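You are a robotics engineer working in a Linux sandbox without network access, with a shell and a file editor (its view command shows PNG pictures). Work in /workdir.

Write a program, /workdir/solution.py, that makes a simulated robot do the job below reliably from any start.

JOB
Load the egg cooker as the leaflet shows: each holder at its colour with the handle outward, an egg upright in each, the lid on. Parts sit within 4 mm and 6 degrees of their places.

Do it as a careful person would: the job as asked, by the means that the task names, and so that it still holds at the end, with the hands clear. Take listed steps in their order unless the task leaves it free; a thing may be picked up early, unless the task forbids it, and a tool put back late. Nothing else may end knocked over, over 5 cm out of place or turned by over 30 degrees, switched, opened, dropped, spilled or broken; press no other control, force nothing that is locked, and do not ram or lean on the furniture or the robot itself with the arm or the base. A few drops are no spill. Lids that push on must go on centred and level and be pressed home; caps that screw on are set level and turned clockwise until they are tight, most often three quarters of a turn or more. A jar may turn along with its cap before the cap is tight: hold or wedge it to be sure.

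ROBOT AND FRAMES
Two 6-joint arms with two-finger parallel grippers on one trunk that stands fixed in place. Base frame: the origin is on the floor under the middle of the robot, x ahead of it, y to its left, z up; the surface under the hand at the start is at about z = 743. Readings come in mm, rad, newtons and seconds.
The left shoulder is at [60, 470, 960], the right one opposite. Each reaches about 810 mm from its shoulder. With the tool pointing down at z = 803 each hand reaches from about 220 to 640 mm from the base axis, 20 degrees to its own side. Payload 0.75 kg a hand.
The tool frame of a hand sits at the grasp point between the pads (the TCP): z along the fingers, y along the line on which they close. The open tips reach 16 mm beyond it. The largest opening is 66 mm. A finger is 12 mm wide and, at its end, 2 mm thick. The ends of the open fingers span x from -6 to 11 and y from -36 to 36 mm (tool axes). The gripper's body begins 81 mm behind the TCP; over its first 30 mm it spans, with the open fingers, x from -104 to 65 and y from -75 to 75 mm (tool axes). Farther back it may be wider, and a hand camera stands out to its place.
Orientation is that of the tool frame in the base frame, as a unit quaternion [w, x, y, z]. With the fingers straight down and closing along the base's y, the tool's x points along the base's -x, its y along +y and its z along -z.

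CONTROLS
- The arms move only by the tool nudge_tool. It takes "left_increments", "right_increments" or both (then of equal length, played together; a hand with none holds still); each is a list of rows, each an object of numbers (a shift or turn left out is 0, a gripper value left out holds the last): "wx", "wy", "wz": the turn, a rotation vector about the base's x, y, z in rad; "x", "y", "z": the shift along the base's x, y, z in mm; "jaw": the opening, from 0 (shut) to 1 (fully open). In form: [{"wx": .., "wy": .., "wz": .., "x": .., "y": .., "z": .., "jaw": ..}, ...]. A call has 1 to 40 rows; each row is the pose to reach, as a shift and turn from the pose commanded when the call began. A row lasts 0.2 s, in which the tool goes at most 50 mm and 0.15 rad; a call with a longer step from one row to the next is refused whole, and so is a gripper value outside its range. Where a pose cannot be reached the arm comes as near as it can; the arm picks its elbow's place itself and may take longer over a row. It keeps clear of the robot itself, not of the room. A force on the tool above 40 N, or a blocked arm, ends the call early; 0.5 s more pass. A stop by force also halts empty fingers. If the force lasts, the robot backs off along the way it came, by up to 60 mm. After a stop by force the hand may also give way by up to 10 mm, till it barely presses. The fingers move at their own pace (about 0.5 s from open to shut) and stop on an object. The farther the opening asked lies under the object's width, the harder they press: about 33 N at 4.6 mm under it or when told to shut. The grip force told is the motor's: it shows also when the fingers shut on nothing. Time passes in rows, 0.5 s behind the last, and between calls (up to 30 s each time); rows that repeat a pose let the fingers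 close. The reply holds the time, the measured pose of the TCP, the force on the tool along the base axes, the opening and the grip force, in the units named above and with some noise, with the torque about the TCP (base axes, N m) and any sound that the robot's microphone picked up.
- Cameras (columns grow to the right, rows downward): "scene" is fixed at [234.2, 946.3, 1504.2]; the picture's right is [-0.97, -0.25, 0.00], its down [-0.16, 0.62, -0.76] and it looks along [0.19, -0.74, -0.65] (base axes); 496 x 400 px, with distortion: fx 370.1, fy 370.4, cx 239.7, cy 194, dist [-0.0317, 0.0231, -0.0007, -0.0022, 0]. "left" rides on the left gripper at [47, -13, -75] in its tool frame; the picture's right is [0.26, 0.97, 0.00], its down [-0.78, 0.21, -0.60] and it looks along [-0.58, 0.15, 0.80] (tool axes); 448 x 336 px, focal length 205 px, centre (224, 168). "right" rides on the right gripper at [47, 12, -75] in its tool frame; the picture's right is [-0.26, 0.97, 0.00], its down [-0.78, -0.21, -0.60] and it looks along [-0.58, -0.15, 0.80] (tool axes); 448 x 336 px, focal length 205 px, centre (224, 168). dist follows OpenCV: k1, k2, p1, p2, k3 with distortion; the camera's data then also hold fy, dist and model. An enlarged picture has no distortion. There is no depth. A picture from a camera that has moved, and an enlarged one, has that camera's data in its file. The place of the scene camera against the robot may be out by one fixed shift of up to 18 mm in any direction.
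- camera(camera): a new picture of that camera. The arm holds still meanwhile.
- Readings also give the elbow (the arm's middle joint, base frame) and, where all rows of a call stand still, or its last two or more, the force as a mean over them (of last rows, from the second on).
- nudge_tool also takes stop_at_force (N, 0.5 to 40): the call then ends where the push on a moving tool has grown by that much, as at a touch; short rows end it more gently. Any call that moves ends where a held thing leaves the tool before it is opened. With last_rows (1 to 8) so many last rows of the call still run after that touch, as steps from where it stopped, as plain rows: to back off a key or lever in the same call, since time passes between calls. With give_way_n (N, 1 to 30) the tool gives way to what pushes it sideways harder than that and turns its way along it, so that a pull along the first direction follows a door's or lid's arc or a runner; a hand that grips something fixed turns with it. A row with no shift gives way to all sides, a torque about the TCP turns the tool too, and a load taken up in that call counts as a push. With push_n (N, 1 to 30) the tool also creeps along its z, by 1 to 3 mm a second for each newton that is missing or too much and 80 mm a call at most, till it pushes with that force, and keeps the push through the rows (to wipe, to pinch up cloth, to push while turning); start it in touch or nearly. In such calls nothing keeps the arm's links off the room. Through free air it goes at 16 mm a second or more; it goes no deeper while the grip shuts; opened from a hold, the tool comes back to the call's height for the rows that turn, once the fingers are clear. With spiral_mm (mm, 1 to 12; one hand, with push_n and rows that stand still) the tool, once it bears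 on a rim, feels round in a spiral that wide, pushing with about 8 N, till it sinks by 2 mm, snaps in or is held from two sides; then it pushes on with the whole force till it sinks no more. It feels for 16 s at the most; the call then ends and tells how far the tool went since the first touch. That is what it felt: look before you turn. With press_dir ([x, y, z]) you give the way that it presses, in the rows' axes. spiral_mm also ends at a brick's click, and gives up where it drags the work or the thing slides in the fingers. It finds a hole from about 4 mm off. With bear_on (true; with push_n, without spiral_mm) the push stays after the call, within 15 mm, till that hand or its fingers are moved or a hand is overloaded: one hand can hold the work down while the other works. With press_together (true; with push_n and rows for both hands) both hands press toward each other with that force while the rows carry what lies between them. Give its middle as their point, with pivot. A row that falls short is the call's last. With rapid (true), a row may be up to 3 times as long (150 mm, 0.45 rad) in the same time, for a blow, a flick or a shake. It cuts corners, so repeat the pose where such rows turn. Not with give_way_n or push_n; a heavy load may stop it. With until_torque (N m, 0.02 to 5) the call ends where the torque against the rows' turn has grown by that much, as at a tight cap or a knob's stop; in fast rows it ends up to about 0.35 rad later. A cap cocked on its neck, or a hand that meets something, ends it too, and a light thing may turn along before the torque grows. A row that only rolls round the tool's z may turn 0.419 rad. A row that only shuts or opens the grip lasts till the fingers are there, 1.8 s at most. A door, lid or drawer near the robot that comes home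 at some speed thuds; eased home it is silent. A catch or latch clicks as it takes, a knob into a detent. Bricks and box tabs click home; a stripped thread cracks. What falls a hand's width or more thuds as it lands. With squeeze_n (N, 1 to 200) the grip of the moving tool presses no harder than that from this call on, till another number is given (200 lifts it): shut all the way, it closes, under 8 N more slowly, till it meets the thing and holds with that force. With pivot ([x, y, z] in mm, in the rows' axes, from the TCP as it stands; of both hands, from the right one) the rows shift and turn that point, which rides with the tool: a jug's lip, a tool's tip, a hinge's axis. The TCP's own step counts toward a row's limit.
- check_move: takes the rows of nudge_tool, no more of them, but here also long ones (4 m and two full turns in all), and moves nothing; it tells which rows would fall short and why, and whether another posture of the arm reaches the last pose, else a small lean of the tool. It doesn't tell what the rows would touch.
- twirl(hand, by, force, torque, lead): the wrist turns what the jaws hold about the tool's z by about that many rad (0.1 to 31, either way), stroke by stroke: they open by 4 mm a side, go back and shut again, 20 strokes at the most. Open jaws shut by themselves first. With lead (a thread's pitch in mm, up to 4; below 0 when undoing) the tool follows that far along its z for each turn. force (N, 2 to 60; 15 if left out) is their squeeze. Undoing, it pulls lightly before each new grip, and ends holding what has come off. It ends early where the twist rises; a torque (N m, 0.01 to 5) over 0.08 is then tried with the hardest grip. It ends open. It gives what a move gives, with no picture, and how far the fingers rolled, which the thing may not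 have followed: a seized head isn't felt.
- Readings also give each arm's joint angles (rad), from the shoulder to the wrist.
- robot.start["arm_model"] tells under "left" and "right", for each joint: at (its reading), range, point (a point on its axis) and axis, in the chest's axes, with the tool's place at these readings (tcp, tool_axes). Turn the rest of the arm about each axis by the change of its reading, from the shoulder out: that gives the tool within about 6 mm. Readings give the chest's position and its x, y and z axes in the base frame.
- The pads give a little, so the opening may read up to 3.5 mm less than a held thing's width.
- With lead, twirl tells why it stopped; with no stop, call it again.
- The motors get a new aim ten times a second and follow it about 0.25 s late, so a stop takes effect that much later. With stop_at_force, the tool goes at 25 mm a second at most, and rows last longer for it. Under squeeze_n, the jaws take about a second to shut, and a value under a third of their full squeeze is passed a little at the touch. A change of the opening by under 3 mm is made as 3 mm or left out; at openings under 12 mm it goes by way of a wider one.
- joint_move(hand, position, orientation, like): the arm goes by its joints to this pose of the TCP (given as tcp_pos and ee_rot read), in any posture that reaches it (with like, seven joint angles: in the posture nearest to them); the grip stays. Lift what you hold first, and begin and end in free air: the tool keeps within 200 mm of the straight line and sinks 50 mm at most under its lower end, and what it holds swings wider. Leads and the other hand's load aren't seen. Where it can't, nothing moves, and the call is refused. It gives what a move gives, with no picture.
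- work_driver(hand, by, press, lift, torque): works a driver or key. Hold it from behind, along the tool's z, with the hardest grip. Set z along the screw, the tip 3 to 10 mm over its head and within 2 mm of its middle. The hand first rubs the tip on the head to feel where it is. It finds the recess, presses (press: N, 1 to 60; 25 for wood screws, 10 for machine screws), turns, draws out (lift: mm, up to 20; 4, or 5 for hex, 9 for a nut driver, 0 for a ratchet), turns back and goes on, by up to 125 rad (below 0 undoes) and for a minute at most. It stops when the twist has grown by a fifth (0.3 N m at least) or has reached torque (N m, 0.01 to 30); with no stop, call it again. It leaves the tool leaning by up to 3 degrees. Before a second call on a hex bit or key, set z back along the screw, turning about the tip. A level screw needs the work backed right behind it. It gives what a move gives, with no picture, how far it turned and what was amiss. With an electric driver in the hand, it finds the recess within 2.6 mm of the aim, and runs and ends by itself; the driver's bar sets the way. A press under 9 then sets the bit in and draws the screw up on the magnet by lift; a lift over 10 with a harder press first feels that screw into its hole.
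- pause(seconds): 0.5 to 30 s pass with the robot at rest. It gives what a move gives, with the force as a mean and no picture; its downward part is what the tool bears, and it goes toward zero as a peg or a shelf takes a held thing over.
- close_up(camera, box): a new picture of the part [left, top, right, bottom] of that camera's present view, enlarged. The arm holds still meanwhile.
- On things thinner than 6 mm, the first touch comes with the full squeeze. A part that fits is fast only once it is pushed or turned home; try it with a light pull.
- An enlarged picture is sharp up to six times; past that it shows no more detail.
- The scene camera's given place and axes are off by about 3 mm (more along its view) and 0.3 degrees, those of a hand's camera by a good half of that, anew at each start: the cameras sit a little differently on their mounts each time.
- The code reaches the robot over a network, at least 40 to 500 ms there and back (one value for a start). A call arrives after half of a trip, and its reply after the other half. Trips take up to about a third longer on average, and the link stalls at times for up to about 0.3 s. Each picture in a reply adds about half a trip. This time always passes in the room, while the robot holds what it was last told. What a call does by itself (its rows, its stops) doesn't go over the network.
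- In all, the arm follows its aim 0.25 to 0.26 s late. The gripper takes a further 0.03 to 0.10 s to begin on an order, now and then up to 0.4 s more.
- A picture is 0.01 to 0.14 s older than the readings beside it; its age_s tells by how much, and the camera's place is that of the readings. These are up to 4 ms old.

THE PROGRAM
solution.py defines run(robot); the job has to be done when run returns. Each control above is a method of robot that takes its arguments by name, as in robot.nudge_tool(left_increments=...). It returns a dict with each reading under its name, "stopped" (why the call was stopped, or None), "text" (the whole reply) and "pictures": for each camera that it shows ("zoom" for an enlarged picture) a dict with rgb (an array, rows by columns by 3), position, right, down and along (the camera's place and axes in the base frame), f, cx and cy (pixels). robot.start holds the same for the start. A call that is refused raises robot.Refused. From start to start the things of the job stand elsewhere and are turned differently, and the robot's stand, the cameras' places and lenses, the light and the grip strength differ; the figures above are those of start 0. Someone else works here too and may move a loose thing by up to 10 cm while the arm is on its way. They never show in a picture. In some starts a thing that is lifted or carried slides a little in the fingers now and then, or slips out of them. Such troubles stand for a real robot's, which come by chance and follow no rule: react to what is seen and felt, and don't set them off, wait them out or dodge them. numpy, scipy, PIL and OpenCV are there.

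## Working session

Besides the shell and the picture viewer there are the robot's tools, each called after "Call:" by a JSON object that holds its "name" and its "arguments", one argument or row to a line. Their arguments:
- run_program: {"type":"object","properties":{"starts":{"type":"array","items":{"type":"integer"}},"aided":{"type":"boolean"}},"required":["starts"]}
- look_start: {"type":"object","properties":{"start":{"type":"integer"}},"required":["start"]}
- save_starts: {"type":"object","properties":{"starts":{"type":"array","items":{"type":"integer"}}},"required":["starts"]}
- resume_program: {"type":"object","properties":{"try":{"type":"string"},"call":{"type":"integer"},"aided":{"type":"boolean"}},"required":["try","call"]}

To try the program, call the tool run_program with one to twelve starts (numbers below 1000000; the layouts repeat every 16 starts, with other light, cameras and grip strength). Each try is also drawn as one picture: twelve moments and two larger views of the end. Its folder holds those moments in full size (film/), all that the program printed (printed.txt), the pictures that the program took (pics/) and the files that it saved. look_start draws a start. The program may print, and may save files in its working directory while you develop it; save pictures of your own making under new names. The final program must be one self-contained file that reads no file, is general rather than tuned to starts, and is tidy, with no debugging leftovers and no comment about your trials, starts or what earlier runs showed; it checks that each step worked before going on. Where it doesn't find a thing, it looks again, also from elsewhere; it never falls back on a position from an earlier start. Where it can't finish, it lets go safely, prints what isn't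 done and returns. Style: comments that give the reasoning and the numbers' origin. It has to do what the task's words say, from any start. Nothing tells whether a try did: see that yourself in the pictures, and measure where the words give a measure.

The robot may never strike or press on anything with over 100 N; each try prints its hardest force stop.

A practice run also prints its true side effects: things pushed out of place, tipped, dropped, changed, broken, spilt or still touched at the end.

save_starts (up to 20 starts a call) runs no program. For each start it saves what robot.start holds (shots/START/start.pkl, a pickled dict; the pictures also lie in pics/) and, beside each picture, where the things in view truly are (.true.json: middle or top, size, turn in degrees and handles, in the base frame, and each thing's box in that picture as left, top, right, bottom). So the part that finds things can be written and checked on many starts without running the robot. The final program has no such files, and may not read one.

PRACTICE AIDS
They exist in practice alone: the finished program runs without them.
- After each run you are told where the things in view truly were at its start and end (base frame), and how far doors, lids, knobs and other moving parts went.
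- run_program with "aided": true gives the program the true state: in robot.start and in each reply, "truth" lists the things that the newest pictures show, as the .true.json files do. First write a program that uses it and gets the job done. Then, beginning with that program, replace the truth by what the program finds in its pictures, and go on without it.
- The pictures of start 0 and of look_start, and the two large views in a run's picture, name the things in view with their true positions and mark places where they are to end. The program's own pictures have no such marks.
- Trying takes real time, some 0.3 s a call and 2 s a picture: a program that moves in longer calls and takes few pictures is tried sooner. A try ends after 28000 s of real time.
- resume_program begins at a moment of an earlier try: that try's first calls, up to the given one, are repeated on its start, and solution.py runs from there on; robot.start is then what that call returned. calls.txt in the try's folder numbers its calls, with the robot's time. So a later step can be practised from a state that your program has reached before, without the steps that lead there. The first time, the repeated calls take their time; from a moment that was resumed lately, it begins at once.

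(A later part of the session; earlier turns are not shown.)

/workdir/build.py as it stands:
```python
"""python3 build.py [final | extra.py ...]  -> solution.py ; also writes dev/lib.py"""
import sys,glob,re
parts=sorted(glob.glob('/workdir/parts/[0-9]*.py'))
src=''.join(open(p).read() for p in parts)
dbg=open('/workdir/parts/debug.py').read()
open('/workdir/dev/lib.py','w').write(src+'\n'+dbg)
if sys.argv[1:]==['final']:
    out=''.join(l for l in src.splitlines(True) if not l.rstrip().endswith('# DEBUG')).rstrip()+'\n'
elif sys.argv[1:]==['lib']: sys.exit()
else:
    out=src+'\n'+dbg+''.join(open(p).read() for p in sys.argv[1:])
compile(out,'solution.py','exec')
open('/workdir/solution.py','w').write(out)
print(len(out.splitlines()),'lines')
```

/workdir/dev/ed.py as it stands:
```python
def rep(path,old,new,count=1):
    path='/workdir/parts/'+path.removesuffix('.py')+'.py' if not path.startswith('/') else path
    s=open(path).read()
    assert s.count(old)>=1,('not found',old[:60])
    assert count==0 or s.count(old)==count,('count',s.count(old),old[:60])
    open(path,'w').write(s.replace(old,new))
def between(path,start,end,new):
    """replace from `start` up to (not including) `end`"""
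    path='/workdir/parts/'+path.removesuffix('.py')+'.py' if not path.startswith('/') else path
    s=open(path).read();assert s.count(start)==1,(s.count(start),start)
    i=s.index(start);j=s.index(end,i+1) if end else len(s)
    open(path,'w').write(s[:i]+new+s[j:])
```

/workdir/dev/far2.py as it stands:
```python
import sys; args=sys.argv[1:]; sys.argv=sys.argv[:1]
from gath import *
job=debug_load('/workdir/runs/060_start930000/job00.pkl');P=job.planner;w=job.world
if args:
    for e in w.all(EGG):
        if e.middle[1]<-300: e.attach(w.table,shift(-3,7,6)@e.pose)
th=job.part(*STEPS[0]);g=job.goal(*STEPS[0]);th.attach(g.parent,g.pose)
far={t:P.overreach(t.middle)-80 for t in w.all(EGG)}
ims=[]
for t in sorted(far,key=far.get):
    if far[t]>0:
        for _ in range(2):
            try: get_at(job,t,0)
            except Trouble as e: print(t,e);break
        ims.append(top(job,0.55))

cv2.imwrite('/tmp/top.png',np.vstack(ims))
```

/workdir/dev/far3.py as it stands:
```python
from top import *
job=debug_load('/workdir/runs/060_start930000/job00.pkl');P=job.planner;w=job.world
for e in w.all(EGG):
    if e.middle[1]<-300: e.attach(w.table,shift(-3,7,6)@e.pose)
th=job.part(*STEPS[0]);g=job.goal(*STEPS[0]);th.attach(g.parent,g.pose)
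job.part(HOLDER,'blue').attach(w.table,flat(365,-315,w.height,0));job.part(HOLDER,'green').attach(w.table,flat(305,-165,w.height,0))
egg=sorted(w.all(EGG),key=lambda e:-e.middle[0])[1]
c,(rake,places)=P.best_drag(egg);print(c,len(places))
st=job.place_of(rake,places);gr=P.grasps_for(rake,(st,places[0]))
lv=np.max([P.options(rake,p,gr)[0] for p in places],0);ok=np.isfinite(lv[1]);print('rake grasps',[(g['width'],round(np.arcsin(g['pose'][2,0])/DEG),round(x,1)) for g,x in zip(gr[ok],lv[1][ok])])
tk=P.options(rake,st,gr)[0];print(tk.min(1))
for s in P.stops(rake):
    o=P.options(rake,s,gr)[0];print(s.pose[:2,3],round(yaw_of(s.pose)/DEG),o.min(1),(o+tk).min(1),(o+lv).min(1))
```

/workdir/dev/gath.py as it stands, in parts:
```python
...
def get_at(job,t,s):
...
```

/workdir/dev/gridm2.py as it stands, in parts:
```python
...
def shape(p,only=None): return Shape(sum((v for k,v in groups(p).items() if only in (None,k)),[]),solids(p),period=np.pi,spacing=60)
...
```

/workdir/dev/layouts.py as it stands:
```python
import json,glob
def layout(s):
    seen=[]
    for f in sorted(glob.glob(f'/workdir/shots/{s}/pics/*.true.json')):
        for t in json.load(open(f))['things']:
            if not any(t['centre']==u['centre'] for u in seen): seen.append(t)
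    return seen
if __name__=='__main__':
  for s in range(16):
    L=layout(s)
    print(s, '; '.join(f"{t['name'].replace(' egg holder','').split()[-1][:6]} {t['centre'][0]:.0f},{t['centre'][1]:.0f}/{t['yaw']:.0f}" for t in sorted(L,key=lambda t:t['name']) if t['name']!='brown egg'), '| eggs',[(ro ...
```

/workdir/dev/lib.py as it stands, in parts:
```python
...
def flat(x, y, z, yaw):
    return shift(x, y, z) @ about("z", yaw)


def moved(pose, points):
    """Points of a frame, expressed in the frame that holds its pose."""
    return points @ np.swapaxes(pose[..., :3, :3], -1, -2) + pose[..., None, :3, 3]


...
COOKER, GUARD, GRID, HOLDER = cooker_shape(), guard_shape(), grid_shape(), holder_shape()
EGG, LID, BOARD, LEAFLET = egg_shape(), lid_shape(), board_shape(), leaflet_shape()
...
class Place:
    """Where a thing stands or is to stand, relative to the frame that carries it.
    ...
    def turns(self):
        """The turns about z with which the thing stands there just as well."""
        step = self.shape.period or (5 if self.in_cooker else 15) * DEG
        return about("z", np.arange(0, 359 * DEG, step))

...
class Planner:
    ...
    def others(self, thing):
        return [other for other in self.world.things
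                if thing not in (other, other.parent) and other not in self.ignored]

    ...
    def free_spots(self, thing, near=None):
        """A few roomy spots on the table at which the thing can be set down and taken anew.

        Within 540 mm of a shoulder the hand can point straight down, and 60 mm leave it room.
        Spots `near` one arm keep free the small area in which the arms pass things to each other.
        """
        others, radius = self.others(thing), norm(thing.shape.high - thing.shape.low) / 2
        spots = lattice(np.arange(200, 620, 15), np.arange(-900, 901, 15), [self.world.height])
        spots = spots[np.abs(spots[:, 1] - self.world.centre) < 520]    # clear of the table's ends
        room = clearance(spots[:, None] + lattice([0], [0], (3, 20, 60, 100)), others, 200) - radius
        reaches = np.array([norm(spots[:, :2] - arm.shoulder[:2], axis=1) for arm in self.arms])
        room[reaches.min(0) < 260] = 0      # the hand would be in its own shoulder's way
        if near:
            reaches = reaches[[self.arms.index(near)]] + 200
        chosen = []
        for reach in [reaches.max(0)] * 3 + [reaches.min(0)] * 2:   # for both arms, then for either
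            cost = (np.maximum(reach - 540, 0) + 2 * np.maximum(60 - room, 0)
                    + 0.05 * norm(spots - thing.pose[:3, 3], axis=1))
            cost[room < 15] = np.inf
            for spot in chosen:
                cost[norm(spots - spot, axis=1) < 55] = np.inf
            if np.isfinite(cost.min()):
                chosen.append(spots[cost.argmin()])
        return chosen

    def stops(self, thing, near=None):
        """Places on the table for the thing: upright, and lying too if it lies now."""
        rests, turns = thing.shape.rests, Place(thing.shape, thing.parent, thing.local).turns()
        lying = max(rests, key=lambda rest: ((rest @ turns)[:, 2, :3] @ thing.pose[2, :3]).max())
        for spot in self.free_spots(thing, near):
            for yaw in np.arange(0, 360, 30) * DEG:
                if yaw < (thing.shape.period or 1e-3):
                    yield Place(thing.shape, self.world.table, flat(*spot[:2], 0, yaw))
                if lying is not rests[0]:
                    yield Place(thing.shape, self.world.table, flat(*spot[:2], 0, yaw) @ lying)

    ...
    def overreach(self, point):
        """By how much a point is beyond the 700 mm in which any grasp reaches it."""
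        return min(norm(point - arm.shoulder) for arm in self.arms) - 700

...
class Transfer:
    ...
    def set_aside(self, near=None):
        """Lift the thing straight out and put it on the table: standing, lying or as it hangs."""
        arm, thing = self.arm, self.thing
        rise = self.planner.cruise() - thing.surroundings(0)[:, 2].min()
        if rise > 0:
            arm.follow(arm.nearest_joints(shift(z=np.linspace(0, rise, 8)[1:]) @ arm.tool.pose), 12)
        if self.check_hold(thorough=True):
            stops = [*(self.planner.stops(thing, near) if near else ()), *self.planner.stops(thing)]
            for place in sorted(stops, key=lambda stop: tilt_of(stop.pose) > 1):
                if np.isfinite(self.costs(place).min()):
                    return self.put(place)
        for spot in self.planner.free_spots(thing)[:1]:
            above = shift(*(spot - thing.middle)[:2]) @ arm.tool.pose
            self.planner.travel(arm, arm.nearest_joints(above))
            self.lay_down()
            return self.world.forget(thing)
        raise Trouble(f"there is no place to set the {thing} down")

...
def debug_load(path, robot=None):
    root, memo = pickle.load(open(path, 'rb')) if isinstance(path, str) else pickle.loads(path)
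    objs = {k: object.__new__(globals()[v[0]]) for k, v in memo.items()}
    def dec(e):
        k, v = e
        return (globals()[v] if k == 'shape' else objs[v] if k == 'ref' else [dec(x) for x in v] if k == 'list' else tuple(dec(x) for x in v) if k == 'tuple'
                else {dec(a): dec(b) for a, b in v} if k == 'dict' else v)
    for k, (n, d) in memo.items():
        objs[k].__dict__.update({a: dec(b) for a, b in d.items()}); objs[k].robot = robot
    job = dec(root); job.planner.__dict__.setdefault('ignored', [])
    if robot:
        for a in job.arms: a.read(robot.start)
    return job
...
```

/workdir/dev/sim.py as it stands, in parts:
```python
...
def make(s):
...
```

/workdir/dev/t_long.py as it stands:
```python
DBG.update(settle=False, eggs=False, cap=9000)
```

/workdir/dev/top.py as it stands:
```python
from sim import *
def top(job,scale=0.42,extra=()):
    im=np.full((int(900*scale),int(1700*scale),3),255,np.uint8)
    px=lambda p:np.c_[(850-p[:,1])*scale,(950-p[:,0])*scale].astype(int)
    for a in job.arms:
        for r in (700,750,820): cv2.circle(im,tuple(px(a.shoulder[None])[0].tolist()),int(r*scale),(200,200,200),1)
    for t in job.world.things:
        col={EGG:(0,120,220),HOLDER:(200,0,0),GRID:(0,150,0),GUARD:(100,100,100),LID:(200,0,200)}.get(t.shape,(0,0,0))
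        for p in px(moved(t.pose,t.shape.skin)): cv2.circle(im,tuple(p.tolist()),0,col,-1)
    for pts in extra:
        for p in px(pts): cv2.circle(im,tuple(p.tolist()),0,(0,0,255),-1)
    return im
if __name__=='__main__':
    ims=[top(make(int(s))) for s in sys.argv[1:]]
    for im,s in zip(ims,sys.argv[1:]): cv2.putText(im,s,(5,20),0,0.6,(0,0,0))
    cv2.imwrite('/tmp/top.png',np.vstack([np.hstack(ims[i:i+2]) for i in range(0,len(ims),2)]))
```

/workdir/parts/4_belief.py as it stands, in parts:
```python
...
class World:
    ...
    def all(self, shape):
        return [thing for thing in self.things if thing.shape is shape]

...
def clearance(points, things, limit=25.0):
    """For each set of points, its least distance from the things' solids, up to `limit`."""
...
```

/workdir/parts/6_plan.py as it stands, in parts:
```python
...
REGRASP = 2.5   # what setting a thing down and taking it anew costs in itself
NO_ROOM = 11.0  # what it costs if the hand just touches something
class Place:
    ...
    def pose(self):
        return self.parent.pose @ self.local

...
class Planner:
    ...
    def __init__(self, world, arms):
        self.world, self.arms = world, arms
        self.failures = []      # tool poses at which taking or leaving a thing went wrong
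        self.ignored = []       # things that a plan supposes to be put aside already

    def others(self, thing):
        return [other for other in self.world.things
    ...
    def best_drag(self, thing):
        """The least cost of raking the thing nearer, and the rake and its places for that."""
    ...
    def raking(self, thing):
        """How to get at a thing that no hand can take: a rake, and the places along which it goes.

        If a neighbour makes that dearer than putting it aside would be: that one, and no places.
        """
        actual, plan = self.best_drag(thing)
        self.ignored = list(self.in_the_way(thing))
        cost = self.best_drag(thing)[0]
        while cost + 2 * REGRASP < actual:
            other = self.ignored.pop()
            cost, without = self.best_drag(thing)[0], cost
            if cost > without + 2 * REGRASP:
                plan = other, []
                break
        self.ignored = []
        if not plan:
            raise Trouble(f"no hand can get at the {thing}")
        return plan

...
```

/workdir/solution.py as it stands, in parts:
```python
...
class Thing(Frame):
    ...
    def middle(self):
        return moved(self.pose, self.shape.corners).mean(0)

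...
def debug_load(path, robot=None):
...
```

```bash
cat /tmp/far3.txt; cd /workdir; d=$(ls -d runs/*_start930009 | tail -1); grep -v "fit#\|absent\|search" $d/log.txt | cut -c1-170 | tail -30
```

```text
4.84248178402922 6
rake grasps [(np.float64(4.0), -36, np.float64(17.1)), (np.float64(4.0), -36, np.float64(3.0)), (np.float64(4.0), -42, np.float64(2.3))]
[ 1. inf]
[335. 255.] 0 [ 0. inf] [1.2 inf] [inf inf]
[335. 255.] 30 [ 0. inf] [1.2 inf] [inf inf]
[335. 255.] 60 [ 0.  17.6] [1.2 inf] [inf inf]
[335. 255.] 90 [ 0. inf] [1.2 inf] [inf inf]
[335. 255.] 120 [ 0. inf] [1.2 inf] [inf inf]
[335. 255.] 150 [ 0. inf] [1.5 inf] [inf inf]
[335. 315.] 0 [ 0. inf] [1.2 inf] [inf inf]
[335. 315.] 30 [ 0. inf] [1.2 inf] [inf inf]
[335. 315.] 60 [ 0. inf] [1.2 inf] [inf inf]
[335. 315.] 90 [ 0. inf] [1.2 inf] [inf inf]
[335. 315.] 120 [ 0. inf] [1.2 inf] [inf inf]
[335. 315.] 150 [ 0. inf] [3.3 inf] [inf inf]
[350. 375.] 0 [ 0. inf] [1.3 inf] [inf inf]
[350. 375.] 30 [ 0. inf] [1.2 inf] [inf inf]
[350. 375.] 60 [ 0. inf] [1.2 inf] [inf inf]
[350. 375.] 90 [ 0. inf] [1.2 inf] [inf inf]
[350. 375.] 120 [ 0. inf] [1.2 inf] [inf inf]
[350. 375.] 150 [ 0. inf] [1.5 inf] [inf inf]
[500. 465.] 0 [ 0. inf] [1.2 inf] [inf inf]
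[500. 465.] 30 [ 0. inf] [1.2 inf] [inf inf]
[500. 465.] 60 [ 0. inf] [1.2 inf] [inf inf]
[500. 465.] 90 [ 0. inf] [1.2 inf] [inf inf]
[500. 465.] 120 [ 0. inf] [1.2 inf] [inf inf]
[500. 465.] 150 [ 0. inf] [1.2 inf] [inf inf]
[470. 525.] 0 [ 0. inf] [1.5 inf] [inf inf]
[470. 525.] 30 [ 0. inf] [1.2 inf] [inf inf]
[470. 525.] 60 [ 0. inf] [1.2 inf] [inf inf]
[470. 525.] 90 [ 0. inf] [1.2 inf] [inf inf]
[470. 525.] 120 [ 0. inf] [1.2 inf] [inf inf]
[470. 525.] 150 [ 0. inf] [1.2 inf] [inf inf]
[0] forget lid [480. 230. 950.]
[2960] on top lid 736.0 [497.7 265.6 886.5]
[3010] bring the lid 0.0 [-47.   20.6  34.8  16.6  -5.6  33.8]
saved 0 t = 3009.7
[3010] plan lid take [ 0. inf] leave [0.2 inf] -> left 0.4 goal lean/roll [24.  0.] w 22.0 tips [-0.4 -1.6 20.3] 1
[3020] bend 163 at grasp [-0.6 -0.2  0.1  0.1 -0.1 -0.1]
[3022] closed 20.9 [-0.2 -0.7  0.1  0.2  0.1 -0.3] 
[3025] in hand True 20.7 [-0.6 -1.9 -0.4 -5.9  2.3 -0.8] 
[3025] put costs 0.03881144492850312
[3028] in hand True 20.7 [-0.7 -2.1 -0.6 -7.   2.4 -0.6] est [479.7 213.  940.6] tilt 1.0 truth [([478.0, 212.0, 939.0], 0, 103.0)]
[3028] put costs 0.025550441684525076
[3030] in hand True 20.7 [-0.7 -2.  -0.6 -6.9  2.3 -0.5] est [480.2 214.  925.9] tilt 0.3 truth [([479.0, 214.0, 924.0], 1, 103.0)]
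[3034] hover [-0.2  0.3 54.8 -0.   0.   0.1]
[3035] down 36 [-0.4 -0.4 35.1 -0.2  0.1 -0.3] [0.2, 0.4, -0.1]
[3035] in hand True 20.7 [-0.7 -2.  -0.6 -6.4  2.2 -0.5] 
[3037] down 6 [-1.1  0.2  5.4 -0.2  0.  -0.1] [1.8, -0.7, 0.4]
[3043] hover [-0.7 -0.1  4.  -0.1  0.2 -0.1]
[3044] down 0 [-0.1  0.3  0.6  0.1  0.1 -0.4] [0.6, -0.4, 4.1]
[3045] press 2.5 [ 0.3  0.3  0.3  0.3 -0.  -0.1] [-0.4, 1.1, 6.9]
[3045] before release 
[3050] left True [ 0.1  0.9  1.   0.2 -0.2 -0.2] est [483.2 214.4 869.8] tilt 0.3 truth [([481.0, 214.0, 868.0], 0, 102.0)]
[3090] review the lid 0.3 [-0.1  1.   0.7  0.7 -0.1 -0.3]
```

```bash
cd /workdir && export OMP_NUM_THREADS=1 && python3 - <<'EOF'
import sys; sys.path.insert(0,'dev')
from ed import *
rep('6_plan','''        room[reaches.min(0) < 260] = 0      # the hand would be in its own shoulder's way
''','''        # An oblong part fits a narrower gap in some turns.  Near a shoulder the hand has no room.
        barred = (room < min(15, 100 - radius)) | (reaches.min(0) < 260)
''')
rep('6_plan','''            cost[room < 15] = np.inf
''','''            cost[barred] = np.inf
''')
rep('6_plan','''                if yaw < (thing.shape.period or 1e-3):
                    yield Place(thing.shape, self.world.table, flat(*spot[:2], 0, yaw))
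''','''                upright = Place(thing.shape, self.world.table, flat(*spot[:2], 0, yaw))
                room = clearance(moved(upright.pose, thing.shape.skin), self.others(thing))
                if yaw < (thing.shape.period or 1e-3) and room > 15:
                    yield upright
''')
rep('6_plan','''self.world.table, flat(*spot[:2], 0, yaw) @ lying)''','''self.world.table, upright.local @ lying)''')
EOF
python3 build.py lib; cd dev; timeout 500 python3 far3.py | head -12;  timeout 500 python3 far2.py 1
```

```text
4.84248178402922 6
rake grasps [(np.float64(4.0), -36, np.float64(17.1)), (np.float64(4.0), -36, np.float64(3.0)), (np.float64(4.0), -42, np.float64(2.3))]
[ 1. inf]
[305.   0.] 0 [0.1 0.1] [1.3 inf] [inf 3.9]
[305.   0.] 60 [0.1 0.1] [1.3 inf] [inf inf]
[305.   0.] 90 [0.1 0.1] [1.3 inf] [inf inf]
[305.   0.] 120 [0.1 0.1] [1.2 inf] [inf 3.9]
[290.  60.] 90 [0.  0.1] [1.2 inf] [inf 3.9]
[365. -15.] 150 [0.1 0.1] [1.3 inf] [inf  4.]
[500. 465.] 0 [ 0. inf] [1.2 inf] [inf inf]
[500. 465.] 30 [ 0. inf] [1.2 inf] [inf inf]
[500. 465.] 60 [ 0. inf] [1.2 inf] [inf inf]
0 egg 107 aside blue holder 0 24s right 12.0 1  -> [ 365. -315.]
0 egg 107 aside green holder 0 29s right 18.0 2  -> [ 305. -165.]
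0 egg 107 by holder grid 6 5s left 4.0 8 right 4.0 4 now [ 659.2 -147.3  777. ] 2 -> [305.   0.]
0 egg 171 aside egg 0 17s right 43.0 1  -> [ 260. -300.]
0 egg 171 by holder grid 7 4s right 4.0 23 right 4.0 20 now [ 695.1 -212.   776.8] 7 -> [305.   0.]
```

View /tmp/top.png

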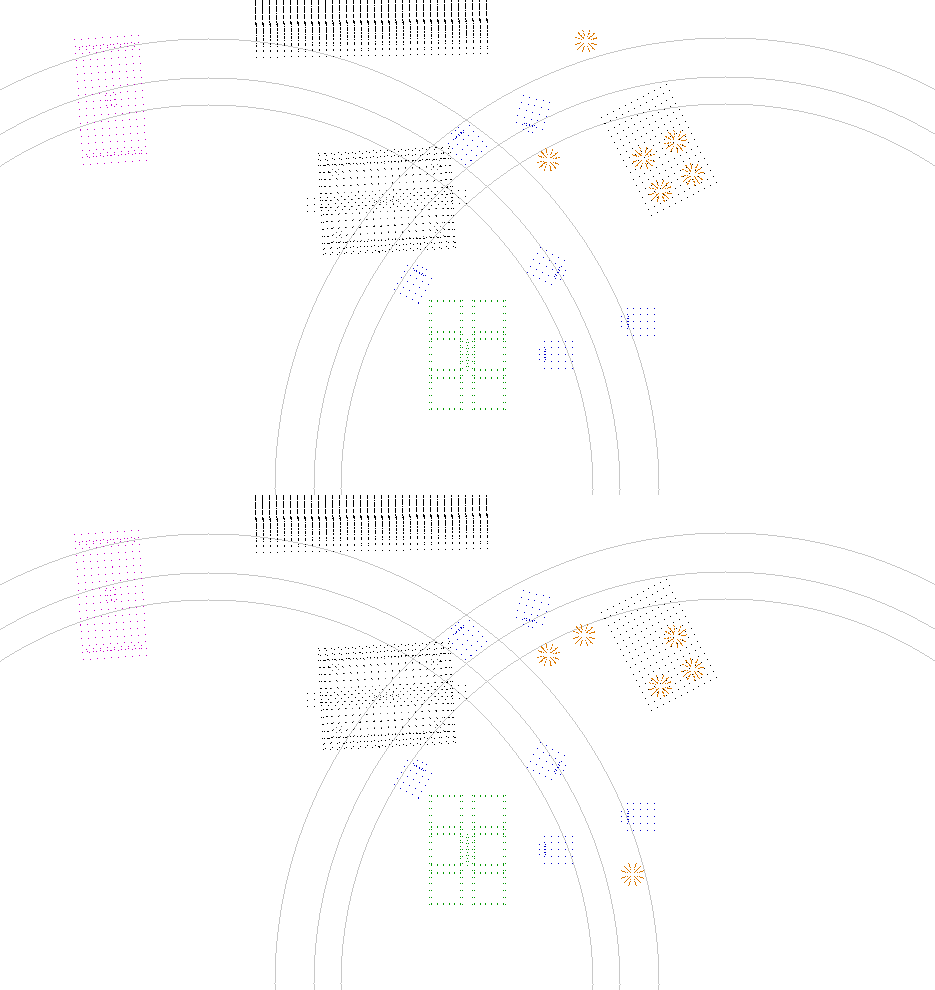

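```bash
cd /workdir && export OMP_NUM_THREADS=1 && python3 - <<'EOF'
import sys; sys.path.insert(0,'dev')
from ed import *
rep('6_plan','''(thing.shape.period or 1e-3) and room > 15:''','''(thing.shape.period or 1e-3) and room > 20:''')
rep('8_transfer','''self.planner.free_spots(thing)[:1]''','''self.planner.free_spots(thing, arm)[:1]''')
EOF
python3 build.py lib; cd dev; python3 -c "
from sim import *
print([s for s in K if s<300000 or s>300175])
for s in K:
    try: job=make(s)
    except Exception as e: continue
    P=job.planner
    e=max(P.overreach(t.middle) for t in job.world.all(EGG)) if job.world.all(EGG) else 0;h=max([P.overreach(t.middle) for t in job.world.all(HOLDER)]+[0])
    if e>100 or h>85: print(s,round(e),round(h),end='; ')
"
```

```text
[0, 1, 2, 3, 4, 5, 6, 7, 8, 9, 10, 11, 12, 13, 14, 15, 23, 500007, 29, 70004, 87, 60019, 60013, 70010, 70020, 50005, 60012, 60050, 50008, 70001, 39, 60004, 70027, 50064, 70034, 60002, 17, 60066, 60021, 50003, 70011, 26, 60034, 60009, 50016, 27, 21, 50039, 71, 50023, 50080, 70025, 60015, 50032, 25, 50007, 60018, 19, 70018, 70031, 30, 70002, 70013, 70014, 50048, 24, 55, 60008, 50011, 60010, 50000, 60003, 60014, 50055, 103, 60001, 60011, 60006, 50012, 50096, 70012, 50013, 60005, 31, 22, 70003, 70006, 70009, 20, 18, 70005, 1007, 50112, 37, 16, 50002, 38, 70015, 70008, 28, 50014, 34, 920009, 920010, 920011, 920012, 920013, 920014, 920015, 920016, 920017, 920018, 920019, 920020]
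7 71 147; 500007 108 100; 50007 71 147; 50048 172 98; 55 71 147; 103 71 147; 50112 172 98; 300007 71 147; 300023 71 147; 300127 153 33; 
```

```bash
cd /workdir/dev && export OMP_NUM_THREADS=1 && (timeout 560 python3 gath.py 7 300127 > /tmp/g1.txt 2>&1 &) ; cd /workdir/dev; timeout 560 python3 gath.py 500007 50048 > /tmp/g2.txt 2>&1; sleep 5; cat /tmp/g1.txt /tmp/g2.txt
```

```text
7 white holder 147 by black holder 7 27s right 12.0 7 now [ 624.  -126.5  803. ] -21 -> [ 350. -300.]
300127 egg 153 aside egg 0 33s right 43.0 3  -> [275. -75.]
300127 egg 153 aside egg 0 40s right 43.0 5  -> [395. -75.]
300127 egg 153 aside red holder 0 41s left 12.0 3  -> [350. 480.]
300127 egg 153 by holder grid 7 10s 300127 egg no hand can bring the holder grid to its place
500007 egg 108 aside egg 0 22s right 43.0 4  -> [ 335. -270.]
500007 egg 108 by holder grid 8 8s left 16.0 13 right 4.0 3 now [ 785.  -374.   778.7] 53 -> [290.  45.]
500007 white holder 100 aside green holder 0 20s left 12.0 1  -> [335. 270.]
500007 white holder 100 by yellow holder 7 17s left 18.0 5 now [581.   53.4 807. ] -16 -> [395. 435.]
50048 egg 108 aside blue holder 0 26s right 12.0 1  -> [ 350. -300.]
50048 egg 108 aside green holder 0 38s right 18.0 2  -> [ 275. -195.]
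50048 egg 108 by holder grid 5 6s left 4.0 6 right 4.0 2 now [ 680.6 -169.   771.7] 15 -> [305.   0.]
50048 egg 172 aside egg 0 41s right 43.0 1  -> [ 260. -285.]
50048 egg 172 aside red holder 0 43s right 20.0 7  -> [ 455. -360.]
50048 egg 172 by holder grid 6 31s left 4.0 10 right 24.0 8 now [ 722.  -217.6  771.7] 33 -> [305.   0.]
50048 white holder 98 by red holder 6 17s right 12.0 0 now [ 635.7 -138.   800. ] -16 -> [ 455. -360.]
```

```bash
cd /workdir/dev && export OMP_NUM_THREADS=1 && python3 top.py 300127 300127 && python3 -c "
import cv2;i=cv2.imread('/tmp/top.png');cv2.imwrite('/tmp/top.png',i[:,:i.shape[1]//2])"
```

```text
(no output)
```

View /tmp/top.png

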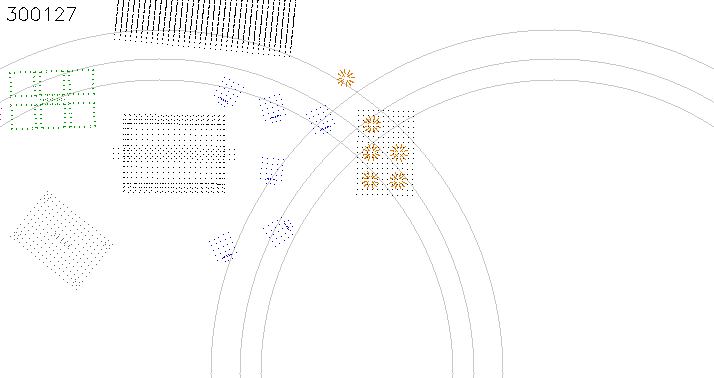

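```bash
cd /workdir && export OMP_NUM_THREADS=1 && python3 - <<'EOF'
import sys; sys.path.insert(0,'dev')
from ed import *
rep('6_plan','''        # An oblong part fits a narrower gap in some turns.  Near a shoulder the hand has no room.
        barred = (room < min(15, 100 - radius)) | (reaches.min(0) < 260)
        if near:
            reaches = reaches[[self.arms.index(near)]] + 200
''','''        # An oblong part fits a narrower gap in some turns.  Near a shoulder the hand has no room.
        barred = (room < min(15, 100 - radius)) | (reaches.min(0) < 260)
        if near:
            reaches = reaches[[self.arms.index(near)]] + 200
            for grid in (other for other in others if other.shape is GRID and not other.in_cooker):
                for spot in self.free_spots(grid)[:1]:
                    barred |= norm(spots - spot, axis=1) < GRID.high[0] + radius
''')
EOF
python3 build.py lib; cd dev; (timeout 560 python3 gath.py 300127 > /tmp/g1.txt 2>&1 &) ; timeout 560 python3 gath.py 50048 > /tmp/g2.txt 2>&1; cat /tmp/g1.txt /tmp/g2.txt
```

```text
300127 egg 153 aside egg 0 37s right 43.0 3  -> [275. 135.]
300127 egg 153 aside egg 0 41s right 43.0 5  -> [440.  75.]
300127 egg 153 aside red holder 0 48s left 12.0 3  -> [350. 480.]
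300127 egg 153 by holder grid 6 11s left 44.0 15 right 24.0 8 now [650.8 125.4 772.7] 9 -> [320. -30.]
50048 egg 108 aside blue holder 0 27s right 12.0 1  -> [ 350. -300.]
50048 egg 108 aside green holder 0 37s right 18.0 2  -> [ 275. -195.]
50048 egg 108 by holder grid 5 6s left 4.0 6 right 4.0 2 now [ 680.6 -169.   771.7] 15 -> [305.   0.]
50048 egg 172 aside egg 0 45s right 43.0 1  -> [ 260. -285.]
50048 egg 172 aside red holder 0 45s right 20.0 7  -> [ 455. -360.]
50048 egg 172 by holder grid 6 30s left 4.0 10 right 24.0 8 now [ 722.  -217.6  771.7] 33 -> [305.   0.]
50048 white holder 98 by red holder 6 17s right 12.0 0 now [ 635.7 -138.   800. ] -16 -> [ 455. -360.]
```

```bash
cd /workdir && export OMP_NUM_THREADS=1 && rm -rf parts_v13 && cp -r parts parts_v13 && python3 build.py dev/t_long.py
```

```text
2590 lines
```

Call:
{"name": "run_program", "arguments": {
  "starts": [930000,300127,930007,55],
  "aided": true
}}

```text
start 930000: the program ran to its end; ended at 6757 s after 3467 calls; force stops 0; side effects: none; picture: runs/064_start930000/film.png
truly, at the start (base frame, mm): element guard middle [368.0, 327.0, 765.0], turned 39.0 degrees; holder grid middle [661.0, 406.0, 774.0], turned 69.0 degrees; red egg holder middle [738.0, -118.0, 805.0], turned 75.0 degrees; brown egg middle [600.0, -350.0, 782.0], turned -63.0 degrees; yellow egg holder middle [435.0, 96.0, 805.0], turned -119.0 degrees; brown egg middle [630.0, -408.0, 782.0], turned -63.0 degrees; green egg holder middle [649.0, -157.0, 805.0], turned 117.0 degrees; brown egg middle [659.0, -320.0, 782.0], turned -63.0 degrees; blue egg holder middle [561.0, -206.0, 805.0], turned -83.0 degrees; brown egg middle [689.0, -378.0, 782.0], turned -63.0 degrees; white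 egg holder middle [687.0, 3.0, 805.0], turned -50.0 degrees; brown egg middle [872.0, -215.0, 776.0], turned -164.0 degrees; black egg holder middle [461.0, -148.0, 805.0], turned 152.0 degrees; brown egg middle [797.0, -197.0, 776.0], turned -104.0 degrees; cooker lid middle [764.0, 647.0, 764.0], turned -176.0 degrees
truly, at the end (base frame, mm): element guard middle [582.0, 148.0, 795.0], turned -87.0 degrees; holder grid middle [580.0, 146.0, 816.0], turned 93.0 degrees; red egg holder middle [534.0, 214.0, 847.0], turned 93.0 degrees; brown egg middle [539.0, 214.0, 824.0], turned 167.0 degrees; yellow egg holder middle [537.0, 145.0, 847.0], turned 92.0 degrees; brown egg middle [624.0, 77.0, 824.0], turned -22.0 degrees; green egg holder middle [542.0, 73.0, 847.0], turned 93.0 degrees; brown egg middle [541.0, 145.0, 824.0], turned -96.0 degrees; blue egg holder middle [620.0, 219.0, 847.0], turned -87.0 degrees; brown egg middle [619.0, 148.0, 824.0], turned 43.0 degrees; white egg holder middle [623.0, 149.0, 847.0], turned -86.0 degrees; brown egg middle [872.0, -215.0, 776.0], turned -164.0 degrees; black egg holder middle [628.0, 77.0, 847.0], turned -87.0 degrees; brown egg middle [547.0, 73.0, 824.0], turned -128.0 degrees; cooker lid middle [764.0, 647.0, 764.0], turned -176.0 degrees
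Trouble: no hand can get at the egg
Trouble: no hand can get at the egg
Trouble: no hand can get at the egg
Trouble: no hand can get at the egg
Trouble: no hand can get at the egg
Trouble: no hand can get at the egg
Trouble: no hand can get at the egg
Trouble: no hand can get at the egg
Trouble: no hand can get at the egg
Trouble: no hand can get at the egg
Trouble: no hand can get at the egg
Trouble: no hand can get at the egg
Giving up: nothing more may go in while a part is out of its place
Not in place: the egg for the blue mark, the lid
END offset [-5.2 -1.2  0.9] guard:2.0/0 grid:1.0/0 holder:2.0/0,1.9/0,1.0/0,1.4/0,1.2/0,0.9/0 egg:1.6/1,1.0/0,1.7/1,1.3/2,0.9/2 lid:

start 300127: the program ran to its end; ended at 2143 s after 1355 calls; force stops 0; side effects: none; picture: runs/064_start300127/film.png
truly, at the start (base frame, mm): element guard middle [378.0, 703.0, 765.0], turned -129.0 degrees; holder grid middle [713.0, 725.0, 774.0], turned -88.0 degrees; red egg holder middle [662.0, 84.0, 805.0], turned 116.0 degrees; brown egg middle [521.0, -32.0, 782.0], turned -91.0 degrees; yellow egg holder middle [358.0, 317.0, 805.0], turned 113.0 degrees; brown egg middle [520.0, -98.0, 782.0], turned -91.0 degrees; green egg holder middle [690.0, 200.0, 805.0], turned 106.0 degrees; brown egg middle [587.0, -34.0, 782.0], turned -91.0 degrees; blue egg holder middle [401.0, 183.0, 805.0], turned -147.0 degrees; brown egg middle [586.0, -100.0, 782.0], turned -91.0 degrees; white egg holder middle [728.0, 308.0, 805.0], turned 60.0 degrees; brown egg middle [653.0, -36.0, 782.0], turned -91.0 degrees; black egg holder middle [542.0, 203.0, 805.0], turned 84.0 degrees; brown egg middle [764.0, 27.0, 776.0], turned -101.0 degrees; cooker lid middle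 [590.0, 925.0, 764.0], turned -11.0 degrees
truly, at the end (base frame, mm): element guard middle [583.0, 436.0, 795.0], turned -91.0 degrees; holder grid middle [581.0, 438.0, 816.0], turned 90.0 degrees; red egg holder middle [539.0, 508.0, 847.0], turned 90.0 degrees; brown egg middle [618.0, 437.0, 824.0], turned -22.0 degrees; yellow egg holder middle [539.0, 437.0, 847.0], turned 90.0 degrees; brown egg middle [618.0, 367.0, 824.0], turned -80.0 degrees; green egg holder middle [538.0, 367.0, 847.0], turned 90.0 degrees; brown egg middle [544.0, 508.0, 824.0], turned 124.0 degrees; blue egg holder middle [623.0, 508.0, 847.0], turned -91.0 degrees; brown egg middle [619.0, 508.0, 824.0], turned 45.0 degrees; white egg holder middle [623.0, 437.0, 847.0], turned -90.0 degrees; brown egg middle [544.0, 437.0, 824.0], turned -139.0 degrees; black egg holder middle [623.0, 367.0, 847.0], turned -90.0 degrees; brown egg middle [543.0, 367.0, 824.0], turned 174.0 degrees; cooker lid middle [582.0, 437.0, 868.0], turned -91.0 degrees
The egg cooker is loaded.
END offset [-3.8 -3.  -0.3] guard:1.8/0 grid:1.1/0 holder:2.1/0,3.0/0,4.0/0,1.4/0,1.5/0,0.2/0 egg:2.1/3,2.9/1,3.0/1,1.3/1,1.4/0,0.2/1 lid:0.5/0

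start 930007: the program ran to its end; ended at 3490 s after 1895 calls; force stops 0; side effects: none; picture: runs/064_start930007/film.png
truly, at the start (base frame, mm): element guard middle [427.0, 406.0, 752.0], turned 128.0 degrees; holder grid middle [809.0, 417.0, 761.0], turned -91.0 degrees; red egg holder middle [658.0, -188.0, 792.0], turned 68.0 degrees; brown egg middle [569.0, -268.0, 769.0], turned -93.0 degrees; yellow egg holder middle [459.0, -51.0, 792.0], turned 20.0 degrees; brown egg middle [522.0, -435.0, 763.0], turned 171.0 degrees; green egg holder middle [566.0, -25.0, 792.0], turned 85.0 degrees; brown egg middle [635.0, -272.0, 769.0], turned -93.0 degrees; blue egg holder middle [400.0, -134.0, 792.0], turned 173.0 degrees; brown egg middle [591.0, -424.0, 763.0], turned -124.0 degrees; white egg holder middle [749.0, 3.0, 792.0], turned -74.0 degrees; brown egg middle [701.0, -275.0, 769.0], turned -93.0 degrees; black egg holder middle [547.0, -120.0, 792.0], turned -117.0 degrees; brown egg middle [779.0, -264.0, 763.0], turned 15.0 degrees; cooker lid middle [572.0, 667.0, 751.0], turned 51.0 degrees; egg board middle [633.0, -304.0, 745.0], turned -93.0 degrees
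truly, at the end (base frame, mm): element guard middle [593.0, 153.0, 782.0], turned 87.0 degrees; holder grid middle [593.0, 151.0, 803.0], turned -93.0 degrees; red egg holder middle [554.0, 222.0, 834.0], turned 87.0 degrees; brown egg middle [635.0, 218.0, 811.0], turned 7.0 degrees; yellow egg holder middle [551.0, 155.0, 834.0], turned 87.0 degrees; brown egg middle [627.0, 80.0, 811.0], turned -128.0 degrees; green egg holder middle [547.0, 85.0, 834.0], turned 87.0 degrees; brown egg middle [552.0, 84.0, 811.0], turned 7.0 degrees; blue egg holder middle [639.0, 217.0, 834.0], turned -94.0 degrees; brown egg middle [631.0, 150.0, 811.0], turned -87.0 degrees; white egg holder middle [636.0, 150.0, 834.0], turned -93.0 degrees; brown egg middle [555.0, 154.0, 811.0], turned 27.0 degrees; black egg holder middle [631.0, 80.0, 834.0], turned -93.0 degrees; brown egg middle [559.0, 222.0, 811.0], turned -152.0 degrees; cooker lid middle [593.0, 153.0, 855.0], turned 87.0 degrees
Trouble: the holder grid is no longer where it was
Trouble: the egg does not fit its place as it is held
Trouble: the egg does not fit its place as it is held
Trouble: the egg does not fit its place as it is held
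The egg cooker is loaded.
END offset [-7.6 -1.6 -0.6] guard:0.8/0 grid:1.2/0 holder:1.7/0,1.0/0,3.2/0,2.1/0,2.0/0,2.8/0 egg:0.7/1,0.9/0,2.1/0,2.2/1,1.1/3,2.5/3 lid:0.8/0

start 55: the program ran to its end; ended at 3085 s after 2020 calls; force stops 0; side effects: none; picture: runs/064_start55/film.png
truly, at the start (base frame, mm): element guard middle [427.0, 406.0, 764.0], turned 128.0 degrees; holder grid middle [809.0, 417.0, 773.0], turned -91.0 degrees; red egg holder middle [658.0, -188.0, 804.0], turned 68.0 degrees; brown egg middle [569.0, -268.0, 782.0], turned -93.0 degrees; yellow egg holder middle [459.0, -51.0, 804.0], turned 20.0 degrees; brown egg middle [522.0, -435.0, 776.0], turned 171.0 degrees; green egg holder middle [566.0, -25.0, 804.0], turned 85.0 degrees; brown egg middle [635.0, -272.0, 782.0], turned -93.0 degrees; blue egg holder middle [400.0, -134.0, 804.0], turned 173.0 degrees; brown egg middle [591.0, -424.0, 776.0], turned -124.0 degrees; white egg holder middle [749.0, 3.0, 804.0], turned -74.0 degrees; brown egg middle [701.0, -275.0, 782.0], turned -93.0 degrees; black egg holder middle [547.0, -120.0, 804.0], turned -117.0 degrees; brown egg middle [779.0, -264.0, 776.0], turned 15.0 degrees; cooker lid middle [572.0, 667.0, 763.0], turned 51.0 degrees
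truly, at the end (base frame, mm): element guard middle [594.0, 153.0, 794.0], turned 87.0 degrees; holder grid middle [593.0, 151.0, 815.0], turned 86.0 degrees; red egg holder middle [555.0, 225.0, 846.0], turned 86.0 degrees; brown egg middle [637.0, 218.0, 823.0], turned 43.0 degrees; yellow egg holder middle [551.0, 154.0, 846.0], turned 88.0 degrees; brown egg middle [627.0, 80.0, 823.0], turned -170.0 degrees; green egg holder middle [545.0, 85.0, 846.0], turned 87.0 degrees; brown egg middle [550.0, 85.0, 823.0], turned -15.0 degrees; blue egg holder middle [642.0, 217.0, 846.0], turned -94.0 degrees; brown egg middle [631.0, 150.0, 823.0], turned -98.0 degrees; white egg holder middle [636.0, 150.0, 846.0], turned -94.0 degrees; brown egg middle [555.0, 154.0, 823.0], turned 13.0 degrees; black egg holder middle [631.0, 80.0, 846.0], turned -94.0 degrees; brown egg middle [559.0, 224.0, 823.0], turned -76.0 degrees; cooker lid middle [595.0, 154.0, 867.0], turned 87.0 degrees
Trouble: the egg does not fit its place as it is held
Trouble: the egg does not fit its place as it is held
Trouble: the egg does not fit its place as it is held
Trouble: the egg does not fit its place as it is held
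The egg cooker is loaded.
END offset [-7.7 -0.2 -0. ] guard:0.7/0 grid:1.5/0 holder:2.7/0,1.8/0,2.6/0,0.9/0,1.3/0,1.0/0 egg:1.8/2,1.8/2,1.9/2,0.9/2,0.5/0,0.4/1 lid:2.1/0
```

```bash
cd /workdir && grep -E "raking|rake |TROUBLE|dragged|hook|^saved|found egg|forget" runs/064_start930000/log.txt | cut -c1-130 | awk '/raking/{printf "%s ", $NF; next} {print}' | sed -E 's/([0-9]+\.[0-9])[0-9]+/\1/g' | head -60; grep -E "review the holder" runs/064_start300127/log.txt | tail -6
```

```text
[19] found egg [ 877.  -212.   776.4] 0
[19] found egg [ 802.4 -194.4  776.4] 0
[19] found egg [ 667.7 -323.7  776.4] 0
[19] found egg [ 697.3 -381.9  776.4] 0
[19] found egg [ 608.  -353.8  776.4] 0
[19] found egg [ 638.1 -412.2  776.4] 0
[19] found egg board [ 678.7 -343.9  757.8] 0
[183] found egg [ 632.5 -407.1  783.3] 0
[183] found egg [ 661.5 -318.   783.3] 0
[183] found egg [ 691.5 -377.   783.3] 0
[199] found egg [ 603.5 -349.8  783.2] 0
saved 0 t = 247.6
saved 1 t = 247.6
inf 3.3 2.8 2.8 2.8 9.0 [381] rake blue holder 0 egg [ 800.1 -197.   777.2]
saved 2 t = 380.8
inf 3.3 3.3 2.8 2.8 2.8 2.8 2.9 inf [470] rake green holder 0 egg [ 800.6 -196.2  777. ]
saved 3 t = 470.3
4.5 3.3 [562] rake holder grid 6 egg [ 800.4 -196.5  776.9]
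saved 4 t = 561.7
saved 5 t = 633.7
[685] hook est [ 721.1 -210.9  832.7] tilt 0.3 truth [([717.0, -212.0, 834.0], 0, 161.0)] est [ 800.4 -196.6  776.3] tilt 0.0 trut
[696] dragged -2.3 est [ 579.9 -165.8  799.7] tilt 0.0 truth [([575.0, -166.0, 801.0], 0, 161.0)] est [ 658.4 -148.
[724] forget egg [ 658.3 -148.5  747.5]
[735] found egg [ 647.9 -157.9  766.8] 93
inf 7.3 7.3 7.4 8.1 8.3 8.3 inf [987] rake egg 0 egg [ 875.6 -214.4  775.7]
saved 6 t = 986.8
inf 7.3 7.3 7.5 8.1 8.2 8.2 13.2 inf [1082] rake red holder 0 egg [ 875.4 -214.6  775.8]
saved 7 t = 1082.3
inf 7.3 7.3 7.5 9.6 11.2 39.0 [1171] rake egg 0 egg [ 875.5 -214.5  775.8]
saved 8 t = 1171.2
inf 7.3 7.3 7.4 7.4 7.9 9.1 10.4 inf [1272] rake egg 0 egg [ 875.4 -214.6  775.9]
saved 9 t = 1271.7
13.3 7.3 7.3 7.4 7.7 7.9 13.2 [1368] rake red holder 0 egg [ 875.1 -214.8  775.9]
saved 10 t = 1368.4
13.2 7.3 7.3 7.4 7.6 7.8 13.2 [1465] rake red holder 0 egg [ 875.1 -214.6  776. ]
saved 11 t = 1465.1
13.3 7.3 7.3 7.4 7.6 7.8 13.2 [1551] rake red holder 0 egg [ 875.3 -214.5  776. ]
saved 12 t = 1551.1
13.3 7.3 7.3 7.4 7.6 7.8 13.2 [1639] rake red holder 0 egg [ 875.5 -214.6  775.9]
saved 13 t = 1639.3
13.3 7.3 7.3 7.4 7.6 7.8 13.2 [1732] rake red holder 0 egg [ 875.9 -214.5  775.9]
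saved 14 t = 1732.1
13.4 7.3 7.3 7.4 7.6 7.8 13.2 [1819] rake red holder 0 egg [ 876.1 -214.6  775.9]
saved 15 t = 1819.0
13.4 7.3 7.3 7.4 7.6 7.8 13.2 [1908] rake red holder 0 egg [ 876.1 -214.7  775.9]
saved 16 t = 1908.0
inf 7.3 7.3 7.4 7.6 7.7 27.5 [1994] rake red holder 0 egg [ 876.1 -214.7  775.8]
saved 17 t = 1994.2
inf 7.3 7.3 7.4 7.6 7.8 27.5 [2079] rake red holder 0 egg [ 876.2 -214.6  775.8]
saved 18 t = 2078.6
inf 7.3 7.3 7.4 7.6 7.7 27.5 [2164] rake red holder 0 egg [ 876.3 -214.5  775.8]
saved 19 t = 2164.2
inf 7.3 7.3 7.4 7.6 7.7 27.5 [2253] rake red holder 0 egg [ 876.4 -214.5  775.7]
saved 20 t = 2253.3
31.4 7.3 7.3 7.4 7.6 7.7 27.5 [2341] rake red holder 0 egg [ 876.5 -214.5  775.7]
saved 21 t = 2341.4
31.4 7.3 7.3 7.4 7.6 7.7 27.5 [2428] rake red holder 0 egg [ 876.5 -214.5  775.7]
saved 22 t = 2427.7
31.3 7.3 7.3 7.4 7.6 7.7 27.5 [2518] rake red holder 0 egg [ 876.6 -214.5  775.7]
saved 23 t = 2517.8
[2033] review the holder for the black mark 0.46 [-1.2 -1.3  0.7  0.1 -0.  -0.6]
[2033] review the holder for the white mark 0.42 [-0.9 -1.2  0.7  0.  -0.   0.9]
[2033] review the holder for the blue mark 0.73 [-2.2 -1.7  0.9  0.   0.   0.8]
[2033] review the holder for the green mark 0.6 [ 0.6 -2.3  0.3 -0.1  0.  -0.2]
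[2033] review the holder for the yellow mark 0.48 [ 0.3 -1.8  0.5 -0.  -0.   0.4]
[2033] review the holder for the red mark 0.36 [ 0.6 -1.3  0.2 -0.   0.   0.4]
```

```bash
cd /workdir && export OMP_NUM_THREADS=1 && python3 - <<'EOF'
import sys; sys.path.insert(0,'dev')
from ed import *
rep('6_plan','''        self.ignored = []       # things that a plan supposes to be put aside already
''','''        self.ignored = []       # things that a plan supposes to be put aside already
        self.cleared = []       # points at which a thing has been in a rake's way
''')
rep('6_plan','''        while cost + 2 * REGRASP < actual:
            other = self.ignored.pop()
            cost, without = self.best_drag(thing)[0], cost
            if cost > without + 2 * REGRASP:
                plan = other, []
''','''        while self.ignored and cost + 2 * REGRASP < actual:
            other = self.ignored.pop()
            cost, without = self.best_drag(thing)[0], cost
            # One that has been moved already has the best spot there was, so it is slower to go.
            if cost > without + 2 * REGRASP + NO_ROOM * other.tries:
                self.cleared.append(other.pose[:3, 3])
                plan = other, []
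''')
rep('6_plan','''                    barred |= norm(spots - spot, axis=1) < GRID.high[0] + radius
''','''                    barred |= norm(spots - spot, axis=1) < GRID.high[0] + radius
            for spot in self.cleared:
                barred |= norm(spots - spot, axis=1) < radius
''')
rep('debug','''job.planner.__dict__.setdefault('ignored', [])''','''job.planner.__dict__.setdefault('ignored', []); job.planner.__dict__.setdefault('cleared', [])''')
EOF
python3 build.py lib; cat > dev/far4.py <<'EOF'
import sys; args=sys.argv[1:]; sys.argv=sys.argv[:1]
from gath import *
job=debug_load(f'/workdir/runs/064_start930000/job{args[0]}.pkl');P=job.planner;w=job.world
t=max(w.all(EGG),key=lambda e:e.middle[0])
try: get_at(job,t,0)
except Trouble as e: print(t,e)
EOF
cd dev; (timeout 240 python3 far4.py 17 > /tmp/g1.txt 2>&1 &) ; timeout 240 python3 far4.py 10; sleep 45; cat /tmp/g1.txt; cd ..; sed -n '/def free_spots/,/def first_leg/p' parts/6_plan.py; python3 build.py final && awk 'length>100' solution.py | head; python3 /tmp/names.py | grep -v "unused local"; grep -n -i -E "debug|truth|open\(|pickle" solution.py | head
```

```text
0 egg 172 by holder grid 6 45s egg no hand can bring the holder grid to its place
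0 egg 172 aside egg 0 52s     def free_spots(self, thing, near=None):
        """A few roomy spots on the table at which the thing can be set down and taken anew.

        Within 540 mm of a shoulder the hand can point straight down, and 60 mm leave it room.
        Spots `near` one arm keep free the small area in which the arms pass things to each other.
        """
        others, radius = self.others(thing), norm(thing.shape.high - thing.shape.low) / 2
        spots = lattice(np.arange(200, 620, 15), np.arange(-900, 901, 15), [self.world.height])
        spots = spots[np.abs(spots[:, 1] - self.world.centre) < 520]    # clear of the table's ends
        room = clearance(spots[:, None] + lattice([0], [0], (3, 20, 60, 100)), others, 200) - radius
        reaches = np.array([norm(spots[:, :2] - arm.shoulder[:2], axis=1) for arm in self.arms])
        # An oblong part fits a narrower gap in some turns.  Near a shoulder the hand has no room.
        barred = (room < min(15, 100 - radius)) | (reaches.min(0) < 260)
        if near:
            reaches = reaches[[self.arms.index(near)]] + 200
            for grid in (other for other in others if other.shape is GRID and not other.in_cooker):
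                for spot in self.free_spots(grid)[:1]:
                    barred |= norm(spots - spot, axis=1) < GRID.high[0] + radius
            for spot in self.cleared:
                barred |= norm(spots - spot, axis=1) < radius
        chosen = []
        for reach in [reaches.max(0)] * 3 + [reaches.min(0)] * 2:   # for both arms, then for either
            cost = (np.maximum(reach - 540, 0) + 2 * np.maximum(60 - room, 0)
                    + 0.05 * norm(spots - thing.pose[:3, 3], axis=1))
            cost[barred] = np.inf
            for spot in chosen:
                cost[norm(spots - spot, axis=1) < 55] = np.inf
            if np.isfinite(cost.min()):
                chosen.append(spots[cost.argmin()])
        return chosen

    def stops(self, thing, near=None):
        """Places on the table for the thing: upright, and lying too if it lies now."""
        rests, turns = thing.shape.rests, Place(thing.shape, thing.parent, thing.local).turns()
        lying = max(rests, key=lambda rest: ((rest @ turns)[:, 2, :3] @ thing.pose[2, :3]).max())
        for spot in self.free_spots(thing, near):
            for yaw in np.arange(0, 360, 30) * DEG:
                upright = Place(thing.shape, self.world.table, flat(*spot[:2], 0, yaw))
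                room = clearance(moved(upright.pose, thing.shape.skin), self.others(thing))
                if yaw < (thing.shape.period or 1e-3) and room > 20:
                    yield upright
                if lying is not rests[0]:
                    yield Place(thing.shape, self.world.table, upright.local @ lying)

    def first_leg(self, thing, start, goals):
2442 lines
unused top []
unused methods []
unused attrs set()
```

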